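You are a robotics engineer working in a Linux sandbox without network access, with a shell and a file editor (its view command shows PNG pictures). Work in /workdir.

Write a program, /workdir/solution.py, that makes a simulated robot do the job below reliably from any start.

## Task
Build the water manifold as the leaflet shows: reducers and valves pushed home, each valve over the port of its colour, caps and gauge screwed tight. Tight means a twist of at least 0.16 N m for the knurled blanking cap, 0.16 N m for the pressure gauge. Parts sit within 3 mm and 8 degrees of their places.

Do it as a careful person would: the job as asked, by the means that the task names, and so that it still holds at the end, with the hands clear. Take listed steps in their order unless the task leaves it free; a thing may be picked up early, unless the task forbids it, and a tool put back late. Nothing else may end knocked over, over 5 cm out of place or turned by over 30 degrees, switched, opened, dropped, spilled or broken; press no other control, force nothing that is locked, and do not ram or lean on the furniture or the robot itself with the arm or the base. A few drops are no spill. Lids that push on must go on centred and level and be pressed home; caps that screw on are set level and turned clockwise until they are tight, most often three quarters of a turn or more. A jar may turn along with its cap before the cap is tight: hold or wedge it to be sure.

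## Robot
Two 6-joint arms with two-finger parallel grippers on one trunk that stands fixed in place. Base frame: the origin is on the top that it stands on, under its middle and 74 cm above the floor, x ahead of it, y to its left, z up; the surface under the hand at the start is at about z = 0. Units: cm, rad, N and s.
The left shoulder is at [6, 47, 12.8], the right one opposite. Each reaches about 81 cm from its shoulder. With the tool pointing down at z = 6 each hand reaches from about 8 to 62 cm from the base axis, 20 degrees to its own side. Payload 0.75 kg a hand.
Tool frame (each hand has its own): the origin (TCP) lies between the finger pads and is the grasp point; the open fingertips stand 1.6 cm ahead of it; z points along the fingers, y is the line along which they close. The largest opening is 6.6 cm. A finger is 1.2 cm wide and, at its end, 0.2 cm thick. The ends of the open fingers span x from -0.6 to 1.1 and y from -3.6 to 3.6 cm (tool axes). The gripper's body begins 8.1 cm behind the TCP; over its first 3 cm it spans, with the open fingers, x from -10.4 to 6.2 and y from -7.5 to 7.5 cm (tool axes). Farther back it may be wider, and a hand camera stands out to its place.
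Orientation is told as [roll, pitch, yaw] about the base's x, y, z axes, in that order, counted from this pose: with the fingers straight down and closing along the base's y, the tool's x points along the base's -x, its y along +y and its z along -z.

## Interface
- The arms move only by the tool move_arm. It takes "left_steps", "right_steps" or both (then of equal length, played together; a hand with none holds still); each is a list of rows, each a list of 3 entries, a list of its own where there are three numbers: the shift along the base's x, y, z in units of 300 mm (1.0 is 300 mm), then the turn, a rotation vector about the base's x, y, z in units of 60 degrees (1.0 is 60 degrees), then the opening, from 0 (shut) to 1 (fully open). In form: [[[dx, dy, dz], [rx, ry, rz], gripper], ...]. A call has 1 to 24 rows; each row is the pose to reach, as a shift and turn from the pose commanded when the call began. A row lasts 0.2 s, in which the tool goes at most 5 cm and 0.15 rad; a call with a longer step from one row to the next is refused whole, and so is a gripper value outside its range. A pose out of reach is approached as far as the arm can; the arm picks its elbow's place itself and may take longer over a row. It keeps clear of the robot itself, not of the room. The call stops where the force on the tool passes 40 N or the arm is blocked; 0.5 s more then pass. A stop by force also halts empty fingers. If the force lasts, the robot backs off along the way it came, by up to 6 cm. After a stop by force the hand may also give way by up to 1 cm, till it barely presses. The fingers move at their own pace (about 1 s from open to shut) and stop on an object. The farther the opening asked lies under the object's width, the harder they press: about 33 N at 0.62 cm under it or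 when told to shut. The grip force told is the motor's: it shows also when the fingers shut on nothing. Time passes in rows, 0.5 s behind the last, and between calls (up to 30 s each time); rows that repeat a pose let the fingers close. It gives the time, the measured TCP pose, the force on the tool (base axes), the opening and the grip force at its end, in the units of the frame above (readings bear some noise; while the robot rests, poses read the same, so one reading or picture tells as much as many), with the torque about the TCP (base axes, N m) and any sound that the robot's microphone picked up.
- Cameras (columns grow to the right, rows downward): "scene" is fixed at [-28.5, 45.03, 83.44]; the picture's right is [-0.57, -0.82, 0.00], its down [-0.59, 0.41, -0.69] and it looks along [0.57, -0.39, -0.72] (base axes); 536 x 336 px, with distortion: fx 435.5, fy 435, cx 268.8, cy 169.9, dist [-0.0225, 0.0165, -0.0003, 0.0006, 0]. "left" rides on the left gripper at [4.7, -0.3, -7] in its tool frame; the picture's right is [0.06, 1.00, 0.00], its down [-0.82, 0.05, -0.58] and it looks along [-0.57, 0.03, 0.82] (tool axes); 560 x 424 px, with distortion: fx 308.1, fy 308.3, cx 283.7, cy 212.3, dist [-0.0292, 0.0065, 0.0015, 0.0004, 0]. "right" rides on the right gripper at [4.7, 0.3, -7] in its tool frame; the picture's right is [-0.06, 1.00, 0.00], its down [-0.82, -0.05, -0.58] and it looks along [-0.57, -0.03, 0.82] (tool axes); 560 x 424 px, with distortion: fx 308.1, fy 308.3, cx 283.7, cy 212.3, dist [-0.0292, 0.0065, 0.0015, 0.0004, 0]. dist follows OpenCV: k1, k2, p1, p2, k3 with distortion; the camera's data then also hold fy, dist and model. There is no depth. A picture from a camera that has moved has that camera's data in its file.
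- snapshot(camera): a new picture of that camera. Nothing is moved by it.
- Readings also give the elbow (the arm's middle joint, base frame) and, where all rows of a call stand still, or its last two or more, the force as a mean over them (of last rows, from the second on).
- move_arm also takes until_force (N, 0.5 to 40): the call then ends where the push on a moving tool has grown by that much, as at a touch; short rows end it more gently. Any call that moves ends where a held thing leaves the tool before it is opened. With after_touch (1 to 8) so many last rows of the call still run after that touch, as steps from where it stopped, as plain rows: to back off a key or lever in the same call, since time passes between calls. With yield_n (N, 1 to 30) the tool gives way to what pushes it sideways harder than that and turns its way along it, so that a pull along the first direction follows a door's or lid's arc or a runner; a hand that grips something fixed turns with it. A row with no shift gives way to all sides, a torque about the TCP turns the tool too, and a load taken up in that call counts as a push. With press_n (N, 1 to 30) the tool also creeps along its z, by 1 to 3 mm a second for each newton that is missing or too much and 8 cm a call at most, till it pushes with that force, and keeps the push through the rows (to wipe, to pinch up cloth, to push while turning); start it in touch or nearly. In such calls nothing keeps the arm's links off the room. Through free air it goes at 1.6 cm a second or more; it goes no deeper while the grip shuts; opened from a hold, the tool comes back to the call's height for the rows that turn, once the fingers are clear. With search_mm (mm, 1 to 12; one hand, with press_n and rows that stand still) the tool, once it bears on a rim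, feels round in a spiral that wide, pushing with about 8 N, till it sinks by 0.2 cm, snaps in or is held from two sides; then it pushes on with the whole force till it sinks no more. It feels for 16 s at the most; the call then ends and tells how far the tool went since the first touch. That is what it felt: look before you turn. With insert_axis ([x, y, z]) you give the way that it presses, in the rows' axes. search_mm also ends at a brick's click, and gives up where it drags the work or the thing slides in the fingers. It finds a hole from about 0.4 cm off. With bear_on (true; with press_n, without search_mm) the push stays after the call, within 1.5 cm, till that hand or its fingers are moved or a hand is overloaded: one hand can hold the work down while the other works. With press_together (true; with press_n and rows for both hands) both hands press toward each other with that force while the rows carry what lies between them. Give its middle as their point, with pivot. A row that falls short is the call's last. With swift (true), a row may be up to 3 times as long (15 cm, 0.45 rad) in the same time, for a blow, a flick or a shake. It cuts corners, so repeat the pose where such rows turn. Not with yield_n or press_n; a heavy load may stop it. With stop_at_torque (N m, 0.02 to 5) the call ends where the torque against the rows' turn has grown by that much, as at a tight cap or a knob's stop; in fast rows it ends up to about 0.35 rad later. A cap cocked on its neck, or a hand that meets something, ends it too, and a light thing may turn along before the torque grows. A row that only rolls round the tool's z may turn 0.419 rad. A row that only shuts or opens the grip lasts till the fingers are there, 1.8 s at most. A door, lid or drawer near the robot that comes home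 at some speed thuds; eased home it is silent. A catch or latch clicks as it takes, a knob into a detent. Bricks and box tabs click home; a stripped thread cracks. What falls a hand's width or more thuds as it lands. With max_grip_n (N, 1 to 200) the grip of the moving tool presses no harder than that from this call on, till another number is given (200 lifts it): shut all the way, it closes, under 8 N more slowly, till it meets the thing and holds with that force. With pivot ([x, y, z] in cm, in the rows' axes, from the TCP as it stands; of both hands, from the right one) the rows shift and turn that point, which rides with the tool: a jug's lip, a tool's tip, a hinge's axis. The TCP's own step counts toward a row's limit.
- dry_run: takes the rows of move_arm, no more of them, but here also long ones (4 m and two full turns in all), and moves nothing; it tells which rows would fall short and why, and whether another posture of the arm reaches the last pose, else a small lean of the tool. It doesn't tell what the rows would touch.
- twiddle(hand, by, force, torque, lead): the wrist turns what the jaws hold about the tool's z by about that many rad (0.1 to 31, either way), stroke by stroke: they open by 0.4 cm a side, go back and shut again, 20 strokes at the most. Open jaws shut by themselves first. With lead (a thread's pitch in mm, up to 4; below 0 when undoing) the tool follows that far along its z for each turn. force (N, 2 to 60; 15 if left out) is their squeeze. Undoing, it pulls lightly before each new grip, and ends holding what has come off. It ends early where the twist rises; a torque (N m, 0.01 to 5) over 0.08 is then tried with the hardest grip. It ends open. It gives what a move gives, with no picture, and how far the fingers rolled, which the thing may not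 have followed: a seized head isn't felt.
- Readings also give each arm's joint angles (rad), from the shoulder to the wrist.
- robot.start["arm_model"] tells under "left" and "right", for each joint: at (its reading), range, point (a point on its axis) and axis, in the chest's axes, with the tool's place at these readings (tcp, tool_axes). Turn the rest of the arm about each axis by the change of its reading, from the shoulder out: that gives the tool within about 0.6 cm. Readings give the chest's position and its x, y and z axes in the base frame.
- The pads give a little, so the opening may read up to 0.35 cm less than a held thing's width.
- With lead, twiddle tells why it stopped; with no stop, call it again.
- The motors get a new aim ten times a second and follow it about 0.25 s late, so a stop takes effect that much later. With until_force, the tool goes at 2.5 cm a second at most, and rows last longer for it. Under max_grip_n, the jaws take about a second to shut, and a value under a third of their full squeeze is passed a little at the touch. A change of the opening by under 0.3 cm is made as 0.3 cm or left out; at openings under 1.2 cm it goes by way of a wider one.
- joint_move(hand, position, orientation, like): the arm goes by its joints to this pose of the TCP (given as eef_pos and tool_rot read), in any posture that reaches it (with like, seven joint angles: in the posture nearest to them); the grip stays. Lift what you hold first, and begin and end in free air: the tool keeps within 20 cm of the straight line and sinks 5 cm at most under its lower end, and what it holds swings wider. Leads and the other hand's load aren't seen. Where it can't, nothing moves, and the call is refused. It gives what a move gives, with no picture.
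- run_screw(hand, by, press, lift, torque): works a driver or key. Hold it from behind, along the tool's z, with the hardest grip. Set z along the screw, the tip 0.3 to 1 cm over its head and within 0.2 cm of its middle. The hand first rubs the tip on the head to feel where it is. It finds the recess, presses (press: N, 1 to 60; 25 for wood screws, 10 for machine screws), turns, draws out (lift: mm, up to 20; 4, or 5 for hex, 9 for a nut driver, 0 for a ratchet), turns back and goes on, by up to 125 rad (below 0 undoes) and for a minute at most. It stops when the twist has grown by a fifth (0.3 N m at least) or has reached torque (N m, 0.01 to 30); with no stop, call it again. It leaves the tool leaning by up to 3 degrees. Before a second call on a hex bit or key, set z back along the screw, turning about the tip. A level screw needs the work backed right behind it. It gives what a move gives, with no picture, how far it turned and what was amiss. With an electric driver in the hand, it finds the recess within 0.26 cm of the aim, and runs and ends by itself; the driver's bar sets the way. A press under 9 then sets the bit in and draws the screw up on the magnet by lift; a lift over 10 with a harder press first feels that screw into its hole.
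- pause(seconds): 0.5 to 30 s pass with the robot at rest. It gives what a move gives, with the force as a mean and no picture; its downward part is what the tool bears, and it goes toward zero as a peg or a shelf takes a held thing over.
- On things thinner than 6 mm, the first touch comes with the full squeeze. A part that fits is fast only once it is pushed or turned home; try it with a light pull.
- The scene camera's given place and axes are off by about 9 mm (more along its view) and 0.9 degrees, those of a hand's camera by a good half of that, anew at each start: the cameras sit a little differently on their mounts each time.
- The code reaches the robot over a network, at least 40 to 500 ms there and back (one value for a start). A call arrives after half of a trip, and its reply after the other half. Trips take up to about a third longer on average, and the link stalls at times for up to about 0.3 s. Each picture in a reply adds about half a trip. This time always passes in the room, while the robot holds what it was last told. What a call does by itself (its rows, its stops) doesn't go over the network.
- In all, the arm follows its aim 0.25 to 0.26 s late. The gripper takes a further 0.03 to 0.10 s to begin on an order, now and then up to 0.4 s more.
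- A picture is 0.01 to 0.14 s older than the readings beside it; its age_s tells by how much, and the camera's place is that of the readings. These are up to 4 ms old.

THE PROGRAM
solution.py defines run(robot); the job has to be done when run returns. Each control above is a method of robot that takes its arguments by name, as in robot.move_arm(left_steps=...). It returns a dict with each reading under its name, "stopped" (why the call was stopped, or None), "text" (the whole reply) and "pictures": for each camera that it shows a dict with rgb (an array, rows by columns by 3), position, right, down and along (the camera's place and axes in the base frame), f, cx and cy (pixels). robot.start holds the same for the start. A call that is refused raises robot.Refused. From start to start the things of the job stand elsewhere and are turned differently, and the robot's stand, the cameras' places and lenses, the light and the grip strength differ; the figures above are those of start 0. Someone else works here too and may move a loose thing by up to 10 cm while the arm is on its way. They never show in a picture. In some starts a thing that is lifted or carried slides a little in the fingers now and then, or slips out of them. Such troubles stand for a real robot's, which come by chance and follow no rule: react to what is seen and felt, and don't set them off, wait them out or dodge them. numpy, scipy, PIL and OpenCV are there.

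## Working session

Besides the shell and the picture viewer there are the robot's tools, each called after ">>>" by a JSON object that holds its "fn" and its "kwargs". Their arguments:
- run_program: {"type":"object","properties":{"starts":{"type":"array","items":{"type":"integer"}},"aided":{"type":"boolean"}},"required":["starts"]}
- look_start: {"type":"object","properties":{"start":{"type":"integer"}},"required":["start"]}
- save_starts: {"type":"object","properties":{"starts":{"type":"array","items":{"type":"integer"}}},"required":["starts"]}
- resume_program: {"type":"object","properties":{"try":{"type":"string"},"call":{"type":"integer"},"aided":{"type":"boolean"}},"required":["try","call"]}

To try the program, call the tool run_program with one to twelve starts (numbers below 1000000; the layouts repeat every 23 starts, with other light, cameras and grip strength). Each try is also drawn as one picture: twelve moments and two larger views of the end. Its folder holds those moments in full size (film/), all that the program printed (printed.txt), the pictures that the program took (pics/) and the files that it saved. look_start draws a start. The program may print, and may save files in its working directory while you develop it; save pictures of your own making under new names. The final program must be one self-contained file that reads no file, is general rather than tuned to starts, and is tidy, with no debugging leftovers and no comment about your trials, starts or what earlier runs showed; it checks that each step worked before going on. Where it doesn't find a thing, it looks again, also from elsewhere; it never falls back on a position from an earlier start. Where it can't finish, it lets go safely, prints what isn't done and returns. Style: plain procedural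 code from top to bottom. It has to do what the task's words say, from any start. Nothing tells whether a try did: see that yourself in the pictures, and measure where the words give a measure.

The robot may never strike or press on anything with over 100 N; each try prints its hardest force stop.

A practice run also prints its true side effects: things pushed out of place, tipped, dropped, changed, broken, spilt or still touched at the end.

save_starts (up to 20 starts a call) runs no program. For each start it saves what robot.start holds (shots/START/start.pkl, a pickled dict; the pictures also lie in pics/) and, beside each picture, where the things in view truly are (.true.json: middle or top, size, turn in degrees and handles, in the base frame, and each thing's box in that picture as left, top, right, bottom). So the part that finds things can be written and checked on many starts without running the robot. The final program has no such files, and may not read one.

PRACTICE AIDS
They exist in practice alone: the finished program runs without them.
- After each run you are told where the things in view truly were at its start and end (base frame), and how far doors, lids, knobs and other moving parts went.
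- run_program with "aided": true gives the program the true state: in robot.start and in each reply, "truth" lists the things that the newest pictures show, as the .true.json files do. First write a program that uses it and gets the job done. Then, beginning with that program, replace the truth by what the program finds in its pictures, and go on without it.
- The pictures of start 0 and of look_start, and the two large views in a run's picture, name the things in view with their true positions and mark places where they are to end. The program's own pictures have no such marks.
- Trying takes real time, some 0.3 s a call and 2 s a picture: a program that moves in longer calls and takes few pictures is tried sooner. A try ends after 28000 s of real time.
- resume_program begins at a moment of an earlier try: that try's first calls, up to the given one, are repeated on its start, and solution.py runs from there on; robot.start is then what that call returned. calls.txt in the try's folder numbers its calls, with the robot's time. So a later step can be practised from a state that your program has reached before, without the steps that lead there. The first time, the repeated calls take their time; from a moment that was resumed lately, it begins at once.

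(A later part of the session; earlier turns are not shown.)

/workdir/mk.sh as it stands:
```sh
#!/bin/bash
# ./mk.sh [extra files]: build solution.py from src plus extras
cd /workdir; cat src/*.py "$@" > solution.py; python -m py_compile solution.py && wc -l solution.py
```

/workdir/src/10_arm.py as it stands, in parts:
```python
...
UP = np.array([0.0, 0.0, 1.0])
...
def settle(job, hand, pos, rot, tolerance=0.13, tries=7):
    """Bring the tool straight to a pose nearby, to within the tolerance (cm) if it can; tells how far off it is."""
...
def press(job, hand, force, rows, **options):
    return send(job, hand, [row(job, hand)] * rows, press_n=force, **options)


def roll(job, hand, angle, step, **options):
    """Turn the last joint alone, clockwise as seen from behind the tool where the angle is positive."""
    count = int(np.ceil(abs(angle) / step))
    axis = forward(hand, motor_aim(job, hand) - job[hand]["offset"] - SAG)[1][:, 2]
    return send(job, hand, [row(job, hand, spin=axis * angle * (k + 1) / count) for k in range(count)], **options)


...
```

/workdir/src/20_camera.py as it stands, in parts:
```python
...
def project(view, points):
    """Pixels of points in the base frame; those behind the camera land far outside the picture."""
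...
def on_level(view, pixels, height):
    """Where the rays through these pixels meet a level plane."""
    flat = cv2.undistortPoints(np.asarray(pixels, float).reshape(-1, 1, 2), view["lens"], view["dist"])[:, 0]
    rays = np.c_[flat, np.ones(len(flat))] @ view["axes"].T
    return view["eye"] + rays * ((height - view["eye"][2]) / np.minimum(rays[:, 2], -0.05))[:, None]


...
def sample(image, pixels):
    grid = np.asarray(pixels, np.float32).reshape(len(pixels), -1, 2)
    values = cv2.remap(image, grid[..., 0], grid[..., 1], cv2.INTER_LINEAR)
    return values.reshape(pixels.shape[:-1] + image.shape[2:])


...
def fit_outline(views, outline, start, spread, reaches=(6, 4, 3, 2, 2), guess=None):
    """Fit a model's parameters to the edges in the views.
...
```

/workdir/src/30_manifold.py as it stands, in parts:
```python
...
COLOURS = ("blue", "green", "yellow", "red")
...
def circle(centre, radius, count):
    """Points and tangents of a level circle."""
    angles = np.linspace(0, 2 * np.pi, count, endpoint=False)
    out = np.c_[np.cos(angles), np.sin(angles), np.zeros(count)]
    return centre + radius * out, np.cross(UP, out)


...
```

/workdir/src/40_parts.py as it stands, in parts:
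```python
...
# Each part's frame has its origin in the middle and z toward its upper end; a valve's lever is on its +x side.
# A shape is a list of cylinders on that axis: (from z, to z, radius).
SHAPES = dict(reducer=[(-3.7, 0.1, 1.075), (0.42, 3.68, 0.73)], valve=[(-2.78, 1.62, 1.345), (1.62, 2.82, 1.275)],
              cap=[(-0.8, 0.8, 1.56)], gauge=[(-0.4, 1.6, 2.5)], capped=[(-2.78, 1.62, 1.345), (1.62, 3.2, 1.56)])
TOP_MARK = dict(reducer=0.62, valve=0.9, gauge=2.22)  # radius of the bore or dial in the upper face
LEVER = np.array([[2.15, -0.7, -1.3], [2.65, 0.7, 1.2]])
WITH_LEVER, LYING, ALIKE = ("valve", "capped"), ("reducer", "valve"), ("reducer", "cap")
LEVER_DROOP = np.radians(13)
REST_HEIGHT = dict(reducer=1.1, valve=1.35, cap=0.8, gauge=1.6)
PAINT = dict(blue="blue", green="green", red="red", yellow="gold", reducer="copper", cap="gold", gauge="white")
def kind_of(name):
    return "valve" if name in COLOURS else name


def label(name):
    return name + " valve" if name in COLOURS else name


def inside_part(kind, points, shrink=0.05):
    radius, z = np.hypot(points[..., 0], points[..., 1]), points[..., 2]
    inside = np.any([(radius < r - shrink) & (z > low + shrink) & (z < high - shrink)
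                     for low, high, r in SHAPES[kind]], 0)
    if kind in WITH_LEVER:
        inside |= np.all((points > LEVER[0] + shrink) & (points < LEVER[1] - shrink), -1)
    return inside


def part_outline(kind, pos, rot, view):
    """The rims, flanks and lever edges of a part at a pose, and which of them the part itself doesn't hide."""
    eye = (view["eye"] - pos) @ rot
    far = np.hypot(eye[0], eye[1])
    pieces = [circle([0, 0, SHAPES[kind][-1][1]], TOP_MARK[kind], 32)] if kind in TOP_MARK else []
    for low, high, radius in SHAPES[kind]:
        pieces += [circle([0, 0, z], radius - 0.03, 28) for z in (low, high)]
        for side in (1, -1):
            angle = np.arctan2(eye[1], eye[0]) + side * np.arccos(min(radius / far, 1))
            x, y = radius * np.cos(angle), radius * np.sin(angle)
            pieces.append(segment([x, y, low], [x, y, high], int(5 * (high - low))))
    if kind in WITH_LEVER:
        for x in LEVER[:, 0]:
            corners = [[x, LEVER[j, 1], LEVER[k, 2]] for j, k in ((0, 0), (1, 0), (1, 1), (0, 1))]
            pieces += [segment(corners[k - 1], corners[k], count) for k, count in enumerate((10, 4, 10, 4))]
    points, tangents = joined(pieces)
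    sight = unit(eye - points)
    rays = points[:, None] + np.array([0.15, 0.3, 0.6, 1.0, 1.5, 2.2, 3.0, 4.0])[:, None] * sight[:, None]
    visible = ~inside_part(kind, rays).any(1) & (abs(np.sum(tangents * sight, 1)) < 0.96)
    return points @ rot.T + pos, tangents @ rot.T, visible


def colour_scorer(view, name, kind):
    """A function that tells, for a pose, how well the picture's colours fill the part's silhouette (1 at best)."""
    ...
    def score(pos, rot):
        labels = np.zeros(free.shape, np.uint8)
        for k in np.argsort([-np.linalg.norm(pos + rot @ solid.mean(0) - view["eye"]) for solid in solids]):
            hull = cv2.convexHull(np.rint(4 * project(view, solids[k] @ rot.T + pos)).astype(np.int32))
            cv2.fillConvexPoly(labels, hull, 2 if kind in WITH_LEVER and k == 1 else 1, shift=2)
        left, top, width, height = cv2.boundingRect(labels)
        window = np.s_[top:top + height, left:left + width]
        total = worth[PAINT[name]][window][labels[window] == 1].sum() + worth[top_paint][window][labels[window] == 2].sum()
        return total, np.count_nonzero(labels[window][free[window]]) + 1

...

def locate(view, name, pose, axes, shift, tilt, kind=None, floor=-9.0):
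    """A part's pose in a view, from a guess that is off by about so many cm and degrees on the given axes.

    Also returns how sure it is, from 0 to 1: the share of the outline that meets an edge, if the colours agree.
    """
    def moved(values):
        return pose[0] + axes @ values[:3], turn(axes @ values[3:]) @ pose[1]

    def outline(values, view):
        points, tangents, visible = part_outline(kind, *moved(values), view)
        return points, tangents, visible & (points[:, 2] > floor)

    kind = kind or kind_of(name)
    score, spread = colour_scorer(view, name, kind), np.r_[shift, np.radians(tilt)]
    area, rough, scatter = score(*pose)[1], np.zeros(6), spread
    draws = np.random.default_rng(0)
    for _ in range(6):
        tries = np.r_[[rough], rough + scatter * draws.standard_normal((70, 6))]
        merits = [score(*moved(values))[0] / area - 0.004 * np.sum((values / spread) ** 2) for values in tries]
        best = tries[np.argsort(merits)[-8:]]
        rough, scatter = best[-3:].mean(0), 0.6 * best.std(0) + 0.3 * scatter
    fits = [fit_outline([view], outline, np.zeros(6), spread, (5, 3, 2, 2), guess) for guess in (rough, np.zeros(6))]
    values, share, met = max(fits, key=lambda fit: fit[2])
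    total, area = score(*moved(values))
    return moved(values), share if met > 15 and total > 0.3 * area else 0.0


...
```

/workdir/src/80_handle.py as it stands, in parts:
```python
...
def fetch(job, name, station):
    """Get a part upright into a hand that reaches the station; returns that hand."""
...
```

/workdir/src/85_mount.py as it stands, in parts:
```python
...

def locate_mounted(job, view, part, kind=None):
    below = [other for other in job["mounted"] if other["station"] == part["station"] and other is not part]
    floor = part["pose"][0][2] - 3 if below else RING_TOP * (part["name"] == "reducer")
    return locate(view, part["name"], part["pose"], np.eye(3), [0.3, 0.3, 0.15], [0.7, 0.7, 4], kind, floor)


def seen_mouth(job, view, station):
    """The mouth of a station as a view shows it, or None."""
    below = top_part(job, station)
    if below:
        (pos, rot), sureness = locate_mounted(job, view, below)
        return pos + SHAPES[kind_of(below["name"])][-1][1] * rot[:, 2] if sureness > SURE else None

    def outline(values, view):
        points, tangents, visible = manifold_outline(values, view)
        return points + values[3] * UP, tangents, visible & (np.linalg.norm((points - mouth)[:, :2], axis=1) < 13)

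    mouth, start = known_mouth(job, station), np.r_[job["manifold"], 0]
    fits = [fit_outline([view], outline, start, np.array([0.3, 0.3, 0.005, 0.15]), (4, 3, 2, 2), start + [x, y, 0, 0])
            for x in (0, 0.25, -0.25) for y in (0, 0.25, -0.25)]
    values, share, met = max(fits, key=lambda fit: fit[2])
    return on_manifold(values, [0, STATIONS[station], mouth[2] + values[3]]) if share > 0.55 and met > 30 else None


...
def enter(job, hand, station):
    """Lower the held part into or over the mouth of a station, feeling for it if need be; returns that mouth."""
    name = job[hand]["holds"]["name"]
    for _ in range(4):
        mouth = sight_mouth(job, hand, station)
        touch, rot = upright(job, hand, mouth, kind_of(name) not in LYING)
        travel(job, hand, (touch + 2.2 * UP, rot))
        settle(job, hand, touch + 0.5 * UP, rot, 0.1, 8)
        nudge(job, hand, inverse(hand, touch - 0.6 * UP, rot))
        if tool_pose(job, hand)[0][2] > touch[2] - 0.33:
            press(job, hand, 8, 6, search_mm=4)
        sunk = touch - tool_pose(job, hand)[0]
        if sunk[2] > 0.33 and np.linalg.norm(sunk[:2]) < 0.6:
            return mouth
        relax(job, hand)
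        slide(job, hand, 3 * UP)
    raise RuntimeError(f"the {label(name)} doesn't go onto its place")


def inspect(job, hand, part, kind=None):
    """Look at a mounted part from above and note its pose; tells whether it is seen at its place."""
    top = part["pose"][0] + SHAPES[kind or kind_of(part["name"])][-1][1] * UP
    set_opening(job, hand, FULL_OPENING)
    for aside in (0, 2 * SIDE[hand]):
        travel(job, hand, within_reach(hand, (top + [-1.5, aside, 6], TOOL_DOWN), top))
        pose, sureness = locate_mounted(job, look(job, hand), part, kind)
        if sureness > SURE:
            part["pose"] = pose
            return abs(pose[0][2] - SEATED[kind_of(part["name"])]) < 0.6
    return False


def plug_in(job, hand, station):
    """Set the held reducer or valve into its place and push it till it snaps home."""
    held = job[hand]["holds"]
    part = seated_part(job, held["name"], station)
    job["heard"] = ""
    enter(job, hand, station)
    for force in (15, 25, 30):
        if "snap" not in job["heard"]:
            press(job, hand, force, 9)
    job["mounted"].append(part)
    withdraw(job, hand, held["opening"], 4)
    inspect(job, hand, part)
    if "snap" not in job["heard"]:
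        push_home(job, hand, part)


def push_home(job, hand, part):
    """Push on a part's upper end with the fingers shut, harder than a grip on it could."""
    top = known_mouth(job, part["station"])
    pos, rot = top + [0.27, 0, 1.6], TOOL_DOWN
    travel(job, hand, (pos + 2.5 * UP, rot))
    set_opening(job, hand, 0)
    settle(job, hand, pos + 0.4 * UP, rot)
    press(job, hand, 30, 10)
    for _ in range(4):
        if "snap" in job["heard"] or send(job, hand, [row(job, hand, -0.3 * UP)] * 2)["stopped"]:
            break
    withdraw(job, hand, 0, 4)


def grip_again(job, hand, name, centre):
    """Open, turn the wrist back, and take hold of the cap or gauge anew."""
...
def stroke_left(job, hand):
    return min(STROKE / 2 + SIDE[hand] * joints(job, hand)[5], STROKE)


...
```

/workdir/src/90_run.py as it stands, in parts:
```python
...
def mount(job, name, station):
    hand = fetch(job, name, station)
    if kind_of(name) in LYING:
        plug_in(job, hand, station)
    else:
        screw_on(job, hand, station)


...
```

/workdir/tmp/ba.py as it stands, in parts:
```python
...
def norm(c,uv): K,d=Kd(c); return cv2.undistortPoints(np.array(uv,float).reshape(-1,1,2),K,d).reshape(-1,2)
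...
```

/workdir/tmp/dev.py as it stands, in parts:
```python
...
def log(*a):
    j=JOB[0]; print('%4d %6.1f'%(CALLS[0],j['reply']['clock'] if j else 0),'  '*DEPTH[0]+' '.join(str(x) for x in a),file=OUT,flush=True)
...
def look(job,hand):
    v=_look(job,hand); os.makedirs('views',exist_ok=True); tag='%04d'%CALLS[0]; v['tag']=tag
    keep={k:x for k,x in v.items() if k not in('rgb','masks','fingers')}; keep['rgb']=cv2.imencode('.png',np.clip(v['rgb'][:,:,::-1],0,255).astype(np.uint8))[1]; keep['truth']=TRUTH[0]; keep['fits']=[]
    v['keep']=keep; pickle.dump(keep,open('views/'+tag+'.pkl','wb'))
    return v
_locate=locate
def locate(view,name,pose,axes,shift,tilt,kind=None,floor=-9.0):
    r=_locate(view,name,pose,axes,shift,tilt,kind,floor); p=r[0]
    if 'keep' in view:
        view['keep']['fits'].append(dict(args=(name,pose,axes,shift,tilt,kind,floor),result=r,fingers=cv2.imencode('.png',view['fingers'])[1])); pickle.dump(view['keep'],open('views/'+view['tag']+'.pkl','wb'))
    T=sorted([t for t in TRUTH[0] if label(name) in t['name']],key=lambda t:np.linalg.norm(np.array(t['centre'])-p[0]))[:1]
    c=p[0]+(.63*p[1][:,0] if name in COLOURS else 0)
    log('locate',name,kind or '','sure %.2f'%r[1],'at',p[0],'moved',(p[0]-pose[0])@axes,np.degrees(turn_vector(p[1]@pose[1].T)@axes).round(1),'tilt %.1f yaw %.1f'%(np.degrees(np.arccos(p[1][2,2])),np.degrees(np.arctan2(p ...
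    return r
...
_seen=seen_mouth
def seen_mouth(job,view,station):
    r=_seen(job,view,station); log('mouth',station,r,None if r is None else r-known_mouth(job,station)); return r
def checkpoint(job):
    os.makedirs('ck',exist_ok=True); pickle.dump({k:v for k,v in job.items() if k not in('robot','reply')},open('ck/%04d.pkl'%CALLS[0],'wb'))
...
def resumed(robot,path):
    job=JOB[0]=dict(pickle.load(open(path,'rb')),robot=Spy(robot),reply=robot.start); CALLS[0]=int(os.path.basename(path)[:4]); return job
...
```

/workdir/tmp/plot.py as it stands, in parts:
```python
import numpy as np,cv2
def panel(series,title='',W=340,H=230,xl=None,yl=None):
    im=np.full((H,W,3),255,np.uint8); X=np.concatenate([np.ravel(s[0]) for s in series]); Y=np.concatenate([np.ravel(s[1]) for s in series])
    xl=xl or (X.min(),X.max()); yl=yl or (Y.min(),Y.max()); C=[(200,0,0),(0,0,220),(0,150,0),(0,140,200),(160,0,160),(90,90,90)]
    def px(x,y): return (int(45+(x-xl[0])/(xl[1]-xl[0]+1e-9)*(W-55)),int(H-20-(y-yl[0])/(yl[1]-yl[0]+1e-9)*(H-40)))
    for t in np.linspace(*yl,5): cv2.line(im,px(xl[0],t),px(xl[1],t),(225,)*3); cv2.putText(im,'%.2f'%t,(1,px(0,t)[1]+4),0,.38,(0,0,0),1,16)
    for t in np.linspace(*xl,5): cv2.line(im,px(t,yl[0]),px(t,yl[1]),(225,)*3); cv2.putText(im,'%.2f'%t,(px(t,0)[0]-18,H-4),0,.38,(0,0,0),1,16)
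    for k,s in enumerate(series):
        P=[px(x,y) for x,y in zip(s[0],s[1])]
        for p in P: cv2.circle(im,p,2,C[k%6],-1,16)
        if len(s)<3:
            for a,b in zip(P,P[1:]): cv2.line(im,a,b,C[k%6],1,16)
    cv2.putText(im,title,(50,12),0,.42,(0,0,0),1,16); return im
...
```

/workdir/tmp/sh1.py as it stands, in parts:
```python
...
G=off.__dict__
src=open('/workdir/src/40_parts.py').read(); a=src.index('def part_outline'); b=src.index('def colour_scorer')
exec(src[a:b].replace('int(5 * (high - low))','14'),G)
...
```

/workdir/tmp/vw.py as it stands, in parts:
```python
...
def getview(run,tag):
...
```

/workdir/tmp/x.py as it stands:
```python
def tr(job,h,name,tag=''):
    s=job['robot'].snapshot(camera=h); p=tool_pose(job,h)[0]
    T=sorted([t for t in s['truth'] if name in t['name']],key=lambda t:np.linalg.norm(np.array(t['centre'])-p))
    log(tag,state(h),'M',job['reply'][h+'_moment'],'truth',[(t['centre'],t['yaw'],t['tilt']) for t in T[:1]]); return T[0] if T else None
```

View /workdir/tmp/valve.png

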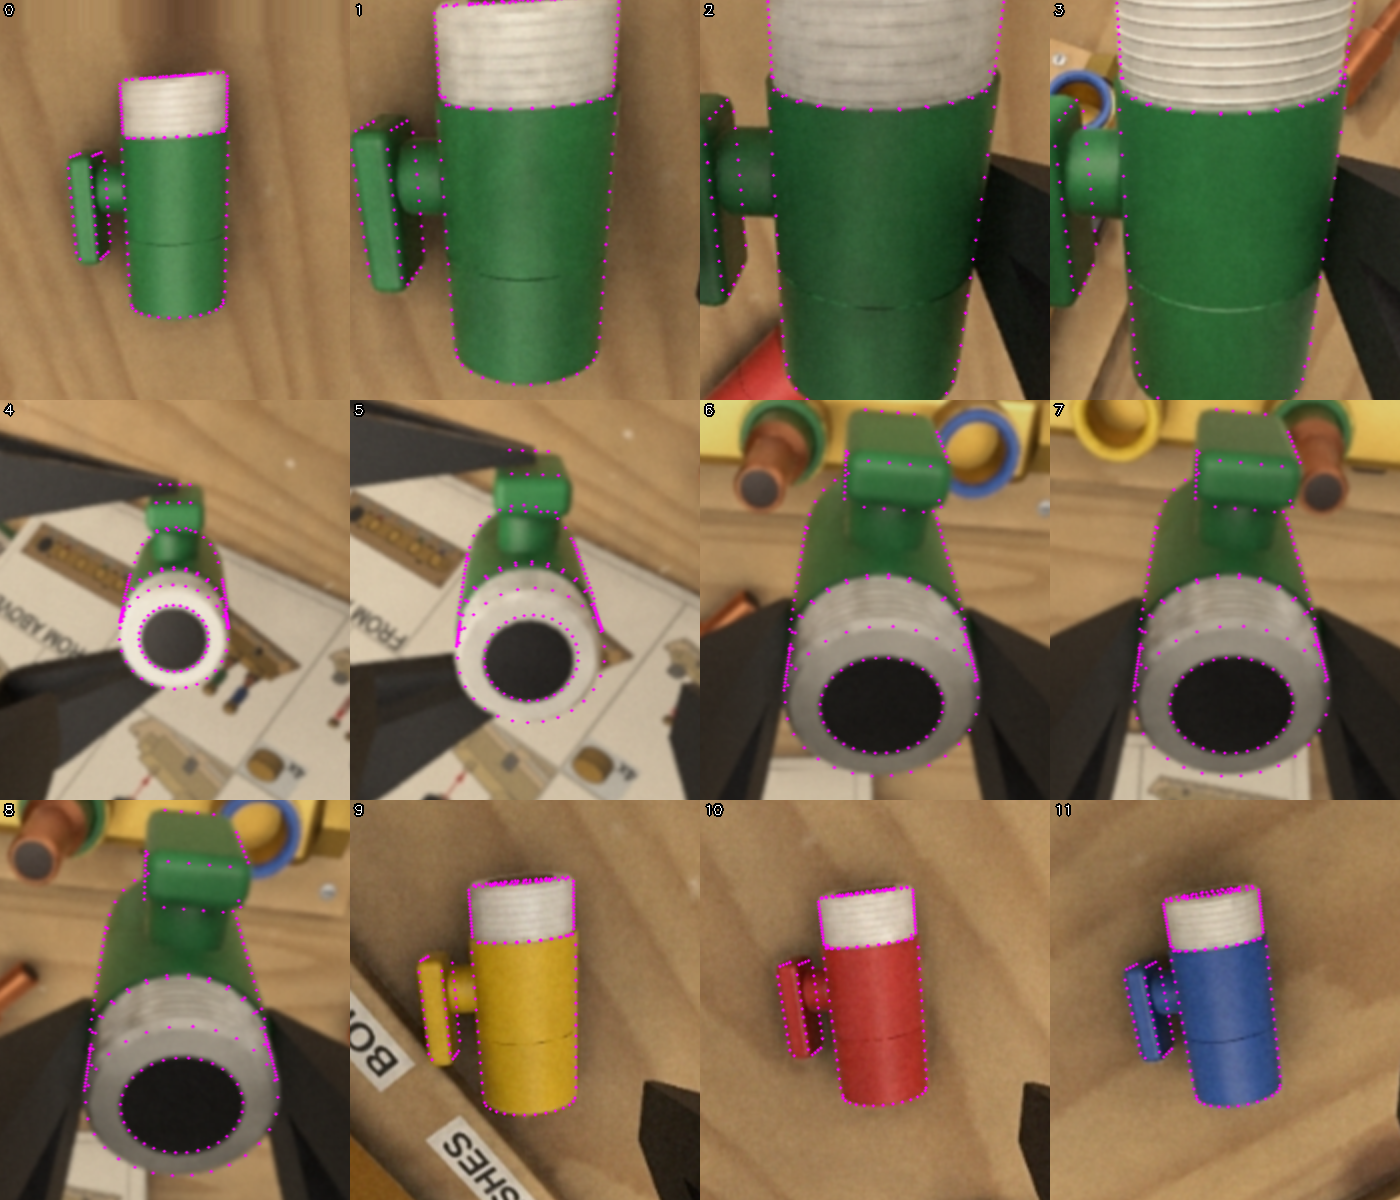

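View /workdir/tmp/reducer.png

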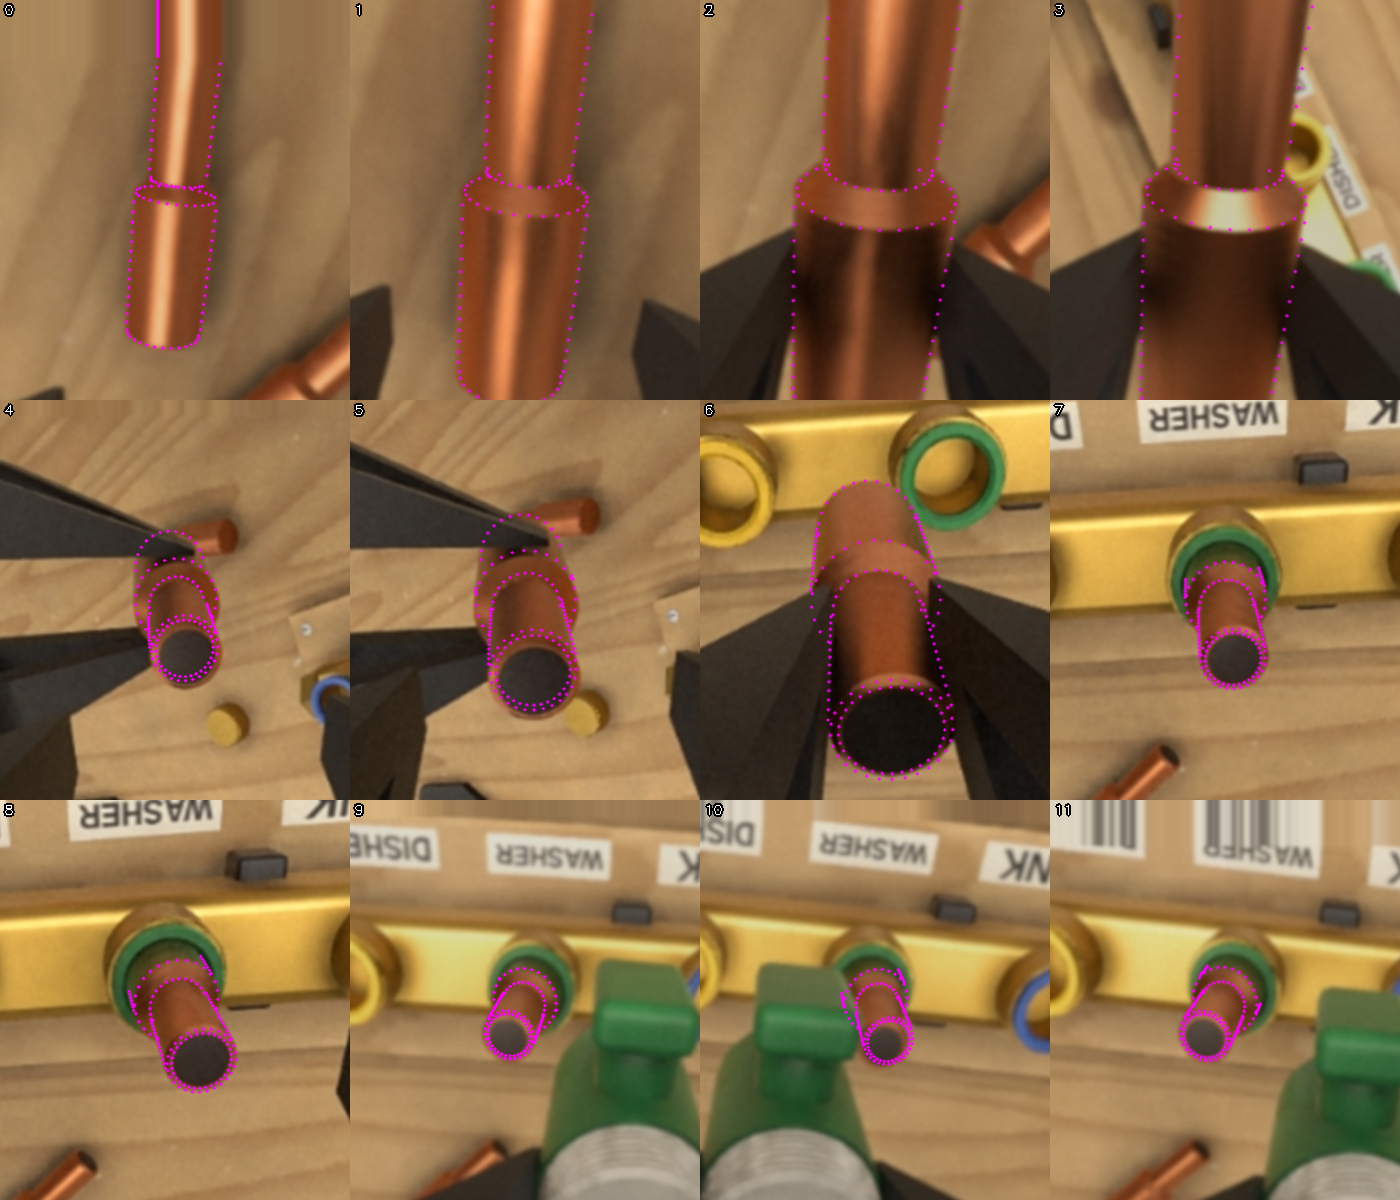

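```bash
cd /workdir && ls runs | tail -3
```

```text
029_start11
030_start11
031_start11
```

```bash
cd /workdir/tmp && cat > sh2.py <<'EOF'
from vw import *
np.set_printoptions(precision=3)
for t in (181,183,213,215,217):
    v=getview('027_start11',t); f=v['fits'][-1]; top=f['result'][0][0]+3.68*f['result'][0][1][:,2]
    c=on_level(v,project(v,top),12.5)[0]
    def o(x,v): p,tt=circle([x[0],x[1],12.5],x[2],40); return p,tt,np.ones(40,bool)
    x,s,m=fit_outline([v],o,[c[0],c[1],.6],np.array([.2,.2,.2]),(4,3,2,2)); print(t,x,s)
    rr=np.arange(.4,1.0,.04); print('  ',[int(sample(v['rgb'],project(v,circle([x[0],x[1],12.5],r,40)[0]))[:,0].mean()) for r in rr], [int(sample(v['rgb'],project(v,circle([x[0],x[1],12.5],r,40)[0]))[:,1].mean()) for r in rr])
print(rr)
EOF
python sh2.py
```

```text
181 [22.749  1.258  0.598] 0.9
   [56, 56, 57, 62, 76, 103, 125, 133, 140, 149, 153, 153, 153, 154, 155] [46, 46, 46, 45, 50, 65, 78, 82, 89, 101, 108, 110, 111, 113, 114]
183 [22.728  1.271  0.598] 0.9
   [56, 56, 56, 60, 73, 100, 125, 135, 143, 152, 156, 157, 158, 159, 159] [45, 45, 44, 44, 48, 63, 77, 82, 92, 104, 111, 114, 116, 117, 118]
213 [22.802  1.123  0.543] 1.0
   [78, 82, 90, 104, 122, 138, 147, 150, 151, 151, 152, 152, 151, 149, 148] [64, 65, 67, 74, 84, 94, 99, 100, 102, 105, 108, 110, 110, 110, 109]
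215 [22.884  1.157  0.557] 1.0
   [66, 69, 76, 88, 102, 117, 128, 134, 136, 137, 137, 136, 134, 133, 132] [53, 54, 56, 61, 69, 77, 85, 90, 95, 99, 103, 105, 107, 108, 108]
217 [22.774  1.136  0.543] 1.0
   [77, 81, 89, 103, 121, 137, 147, 151, 152, 153, 154, 154, 153, 152, 151] [64, 65, 67, 74, 84, 93, 98, 100, 102, 106, 110, 112, 112, 112, 111]
[0.4  0.44 0.48 0.52 0.56 0.6  0.64 0.68 0.72 0.76 0.8  0.84 0.88 0.92 0.96]
```

```bash
cd /workdir
python - <<'EOF'
p='src/40_parts.py'; s=open(p).read()
a=s.index('# A shape is a list'); b=s.index('WITH_LEVER, LYING')
s=s[:a]+'''# A shape is a list of cylinders on that axis: (from z, to z, radius).
# "plugged" is what shows of a reducer in its port, and "capped" is a valve with its cap on.
SHAPES = dict(reducer=[(-3.66, 0.11, 1.08), (0.43, 3.7, 0.735)], plugged=[(-1.35, 0.11, 1.08), (0.43, 3.7, 0.735)],
              valve=[(-2.76, 1.6, 1.335), (1.6, 2.82, 1.28)], capped=[(-2.76, 1.6, 1.335), (1.6, 3.2, 1.56)],
              cap=[(-0.8, 0.8, 1.56)], gauge=[(-0.4, 1.6, 2.5)])
TOP_MARK = dict(reducer=0.59, plugged=0.59, valve=0.8, gauge=2.22)  # radius of the bore or dial in the upper face
LEVER = np.array([[2.05, -0.66, -1.41], [2.64, 0.66, 1.19]])
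'''+s[b:]
s=s.replace('''    visible = ~inside_part(kind, rays).any(1) & (abs(np.sum(tangents * sight, 1)) < 0.96)
''','''    visible = ~inside_part(kind, rays).any(1) & (abs(np.sum(tangents * sight, 1)) < 0.96)
    if kind in ("reducer", "plugged") and eye[2] > 6:  # seen end on, the thin rim would be taken for the bore's edge
        visible &= (points[:, 2] < 3.69) | (np.hypot(points[:, 0], points[:, 1]) < 0.65)
''')
s=s.replace('''        left, top, width, height = cv2.boundingRect(labels)
''','''        if kind in TOP_MARK and kind != "gauge" and (view["eye"] - pos) @ rot[:, 2] > shape[-1][1]:
            cv2.fillConvexPoly(labels, np.rint(4 * project(view, bore @ rot.T + pos)).astype(np.int32), 0, shift=2)
        left, top, width, height = cv2.boundingRect(labels)
''')
s=s.replace('''    if kind in WITH_LEVER:
        solids.append(''','''    bore = circle([0, 0, shape[-1][1]], TOP_MARK.get(kind, 0), 14)[0]
    if kind in WITH_LEVER:
        solids.append(''')
s=s.replace("kind=None, floor=-9.0):","kind=None):")
s=s.replace('''        points, tangents, visible = part_outline(kind, *moved(values), view)
        return points, tangents, visible & (points[:, 2] > floor)
''','''        return part_outline(kind, *moved(values), view)
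''')
s=s.replace("total > 0.3 * area","total > 0.15 * area")
open(p,'w').write(s)
p='src/85_mount.py'; s=open(p).read()
a=s.index('def locate_mounted'); b=s.index('def seen_mouth')
s=s[:a]+'''def locate_mounted(view, part, kind=None):
    kind = "plugged" if part["name"] == "reducer" else kind
    return locate(view, part["name"], part["pose"], np.eye(3), [0.25, 0.25, 0.08], [0.5, 0.5, 4], kind)


'''+s[b:]
s=s.replace("locate_mounted(job, view, below)","locate_mounted(view, below)").replace("locate_mounted(job, look(job, hand), part, kind)","locate_mounted(look(job, hand), part, kind)")
s=s.replace("settle(job, hand, touch + 0.5 * UP, rot, 0.1, 8)","settle(job, hand, touch + 0.5 * UP, rot, 0.11, 8)")
open(p,'w').write(s)
p='tmp/dev.py'; s=open(p).read()
s=s.replace("def locate(view,name,pose,axes,shift,tilt,kind=None,floor=-9.0):\n    r=_locate(view,name,pose,axes,shift,tilt,kind,floor); p=r[0]","def locate(view,name,pose,axes,shift,tilt,kind=None):\n    r=_locate(view,name,pose,axes,shift,tilt,kind); p=r[0]; floor=-9")
s=s.replace("T=sorted([t for t in TRUTH[0] if label(name) in t['name']]","T=sorted([t for t in TRUTH[0] if label(name) in t['name']]")
open(p,'w').write(s)
EOF
cat > tmp/re.py.txt <<'EOF'
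EOF
cat > tmp/refit.py <<'EOF'
from vw import *
run=sys.argv[1]
for f in sorted(glob.glob(f'/workdir/runs/{run}/views/*.pkl')):
    t=int(f[-8:-4])
    if len(sys.argv)>2 and str(t) not in sys.argv[2].split(','): continue
    v=getview(run,t)
    for ft in v['fits']:
        a=list(ft['args'][:6]); v['fingers']=cv2.imdecode(ft['fingers'],0)
        if a[0]=='reducer' and ft['args'][6]>0: a[3:6]=[.25,.25,.08],[.5,.5,4],'plugged'
        p,s=locate(v,*a); name=a[0]; tot,area=colour_scorer(v,name,a[5] or kind_of(name))(*p)
        T=sorted([x for x in v['truth'] if label(name) in x['name']],key=lambda x:np.linalg.norm(np.array(x['centre'])-p[0]))[:1]; c=p[0]+(.63*p[1][:,0] if name in COLOURS else 0)
        print(t,name,a[5],'sure %.2f (was %.2f) col %.2f'%(s,ft['result'][1],tot/area),p[0]-ft['result'][0][0],'tilt %.1f'%np.degrees(np.arccos(p[1][2,2])),*['err %s tilt %s'%(c-x['centre'],x['tilt']) for x in T])
EOF
rm tmp/re.py.txt; cd tmp; python refit.py 027_start11
```

```text
81 gauge None sure 0.71 (was 0.71) col 0.92 [ 0.  0. -0.] tilt 0.7 err [-0.33  0.31  0.09] tilt 1
136 reducer None sure 0.90 (was 0.85) col 0.94 [ 0.01 -0.01  0.01] tilt 90.0 err [-0.42  0.2  -0.02] tilt 90
139 reducer None sure 0.74 (was 0.74) col 0.98 [ 0.01 -0.02  0.01] tilt 90.0 err [-0.41  0.13 -0.06] tilt 90
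145 reducer None sure 0.71 (was 0.74) col 0.90 [ 0.01 -0.02 -0.03] tilt 89.3 err [-0.38  0.19 -0.04] tilt 90
148 reducer None sure 0.80 (was 0.79) col 0.85 [-0.    0.   -0.04] tilt 44.9 err [-0.16  0.08  0.07] tilt 46
152 reducer None sure 0.81 (was 0.69) col 0.53 [-0.01 -0.11  0.12] tilt 45.8 err [-0.35 -0.35  0.51] tilt 46
154 reducer None sure 0.85 (was 0.69) col 0.63 [ 0.03  0.16 -0.16] tilt 45.8 err [-0.39  0.1   0.07] tilt 46
163 reducer None sure 0.89 (was 0.78) col 0.62 [-0.02  0.    0.05] tilt 2.2 err [-0.45  0.34  0.23] tilt 2
181 reducer plugged sure 0.77 (was 0.00) col 0.42 [ 0.01 -0.   -0.06] tilt 0.7 err [-0.36  0.23  0.15] tilt 0
183 reducer plugged sure 0.79 (was 0.00) col 0.46 [-0.03 -0.02  0.11] tilt 0.6 err [-0.35  0.23  0.11] tilt 0
188 green None sure 0.82 (was 0.74) col 0.84 [-0.    0.01  0.03] tilt 90.2 err [-0.29  0.29 -0.02] tilt 90
191 green None sure 0.67 (was 0.66) col 0.85 [-0.  0. -0.] tilt 90.4 err [-0.28  0.3  -0.02] tilt 90
196 green None sure 0.73 (was 0.66) col 0.81 [-0.   -0.01  0.01] tilt 91.5 err [-0.21  0.23  0.04] tilt 90
200 green None sure 0.76 (was 0.64) col 0.87 [ 0.01 -0.02  0.03] tilt 44.9 err [-0.25  0.33 -0.  ] tilt 44
203 green None sure 0.74 (was 0.59) col 0.56 [-0.05  0.06  0.07] tilt 43.5 err [-0.1   0.05 -0.25] tilt 44
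205 green None sure 0.79 (was 0.61) col 0.64 [-0.1   0.11  0.14] tilt 43.7 err [-0.08  0.07 -0.3 ] tilt 44
213 green None sure 0.79 (was 0.56) col 0.51 [-0.09  0.01  0.2 ] tilt 2.2 err [-0.13  0.1  -0.16] tilt 2
213 reducer plugged sure 0.61 (was 0.00) col 0.19 [ 0.01  0.01 -0.02] tilt 1.2 err [-0.3   0.18  0.02] tilt 0
215 green None sure 0.77 (was 0.56) col 0.47 [-0.07 -0.    0.12] tilt 2.7 err [-0.03  0.11 -0.1 ] tilt 4
215 reducer plugged sure 0.76 (was 0.00) col 0.25 [-0.02 -0.01  0.03] tilt 1.9 err [-0.23  0.15 -0.05] tilt 0
217 green None sure 0.77 (was 0.57) col 0.47 [-0.04 -0.    0.08] tilt 1.6 err [-0.04  0.09 -0.16] tilt 3
217 reducer plugged sure 0.61 (was 0.00) col 0.16 [-0.04  0.    0.07] tilt 1.5 err [-0.35  0.16 -0.02] tilt 0
```

```bash
cd /workdir && python - <<'EOF'
p='src/40_parts.py'; s=open(p).read()
s=s.replace("total > 0.15 * area","total > -0.2 * area"); open(p,'w').write(s)
p='src/85_mount.py'; s=open(p).read()
s=s.replace('''def plug_in(job''','''def snapped(job):
    """Whether the part was heard to snap home, and not to pop out again since."""
    return job["heard"].rfind("snap") > job["heard"].rfind("pop")


def plug_in(job''')
s=s.replace('''if "snap" not in job["heard"]:''','''if not snapped(job):''').replace('''if "snap" in job["heard"] or''','''if snapped(job) or''')
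open(p,'w').write(s)
EOF
cat > tmp/e.py <<'EOF'
def run(robot):
    job=resumed(robot,'/workdir/runs/027_start11/ck/0160.pkl'); h='right'
    try:
        plug_in(job,h,'green'); tr(job,h,'reducer')
        mount(job,'green','green')
        h=fetch(job,'cap','green'); checkpoint(job); log('ck')
        mouth=enter(job,h,'green'); checkpoint(job); tr(job,h,'blanking','entered')
        press(job,h,5,5); tr(job,h,'blanking')
        for k in range(3):
            roll(job,h,stroke_left(job,h),.23,stop_at_torque=.1); tr(job,h,'blanking'); tr(job,h,'green valve')
            grip_again(job,h,'cap',mouth); checkpoint(job); tr(job,h,'blanking')
    except Exception: log(traceback.format_exc())
EOF
./mk.sh tmp/dev.py tmp/x.py tmp/e.py
```

```text
1656 solution.py
```

>>> {"fn": "resume_program", "kwargs": {"try": "027_start11", "call": 160, "aided": true}}

```text
start 11: the program ran to its end; ended at 649 s after 133 calls; force stops 0; side effects: manifold cap3 is still touched; picture: runs/032_start11/film.png
truly, at the start (base frame, cm): copper reducer middle [35.4, -4.2, 1.1], turned 135.0 degrees; blue valve middle [31.3, -24.2, 1.2], turned -140.0 degrees; knurled blanking cap middle [21.6, 22.7, 0.8], turned 161.0 degrees; copper reducer middle [3.0, 13.1, 1.1], turned 127.0 degrees; green valve middle [7.7, -10.7, 1.2], turned 165.0 degrees; knurled blanking cap middle [10.7, 6.3, 0.8], turned 122.0 degrees; copper reducer middle [35.1, 20.1, 1.1], turned 74.0 degrees; yellow valve middle [38.5, -44.4, 1.2], turned 42.0 degrees; knurled blanking cap middle [28.7, -36.3, 0.8], turned -26.0 degrees; copper reducer middle [29.0, 23.4, 1.1], turned 111.0 degrees; red valve middle [3.6, -22.3, 1.2], turned -57.0 degrees; pressure gauge middle [11.0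, -1.8, 1.6], turned 64.0 degrees; leaflet middle [55.8, -14.4, 13.3], turned -84.0 degrees
truly, at the end (base frame, cm): copper reducer middle [35.4, -4.2, 1.1], turned 135.0 degrees; blue valve middle [31.3, -24.2, 1.2], turned -140.0 degrees; knurled blanking cap middle [21.6, 22.7, 0.8], turned 161.0 degrees; copper reducer middle [3.0, 13.1, 1.1], turned 127.0 degrees; green valve middle [22.3, 1.0, 13.3], turned -97.0 degrees; knurled blanking cap middle [10.7, 6.3, 0.8], turned 122.0 degrees; copper reducer middle [35.1, 20.1, 1.1], turned 74.0 degrees; yellow valve middle [38.5, -44.4, 1.2], turned 42.0 degrees; knurled blanking cap middle [22.9, 0.9, 15.8], turned -18.0 degrees; copper reducer middle [23.0, 1.0, 8.7], turned -83.0 degrees; red valve middle [3.6, -22.3, 1.2], turned -57.0 degrees; pressure gauge middle [23.0, -20.0, 6.6], turned -115.0 degrees; leaflet middle [55.8, -14.4, 13.3], turned -84.0 degrees
```

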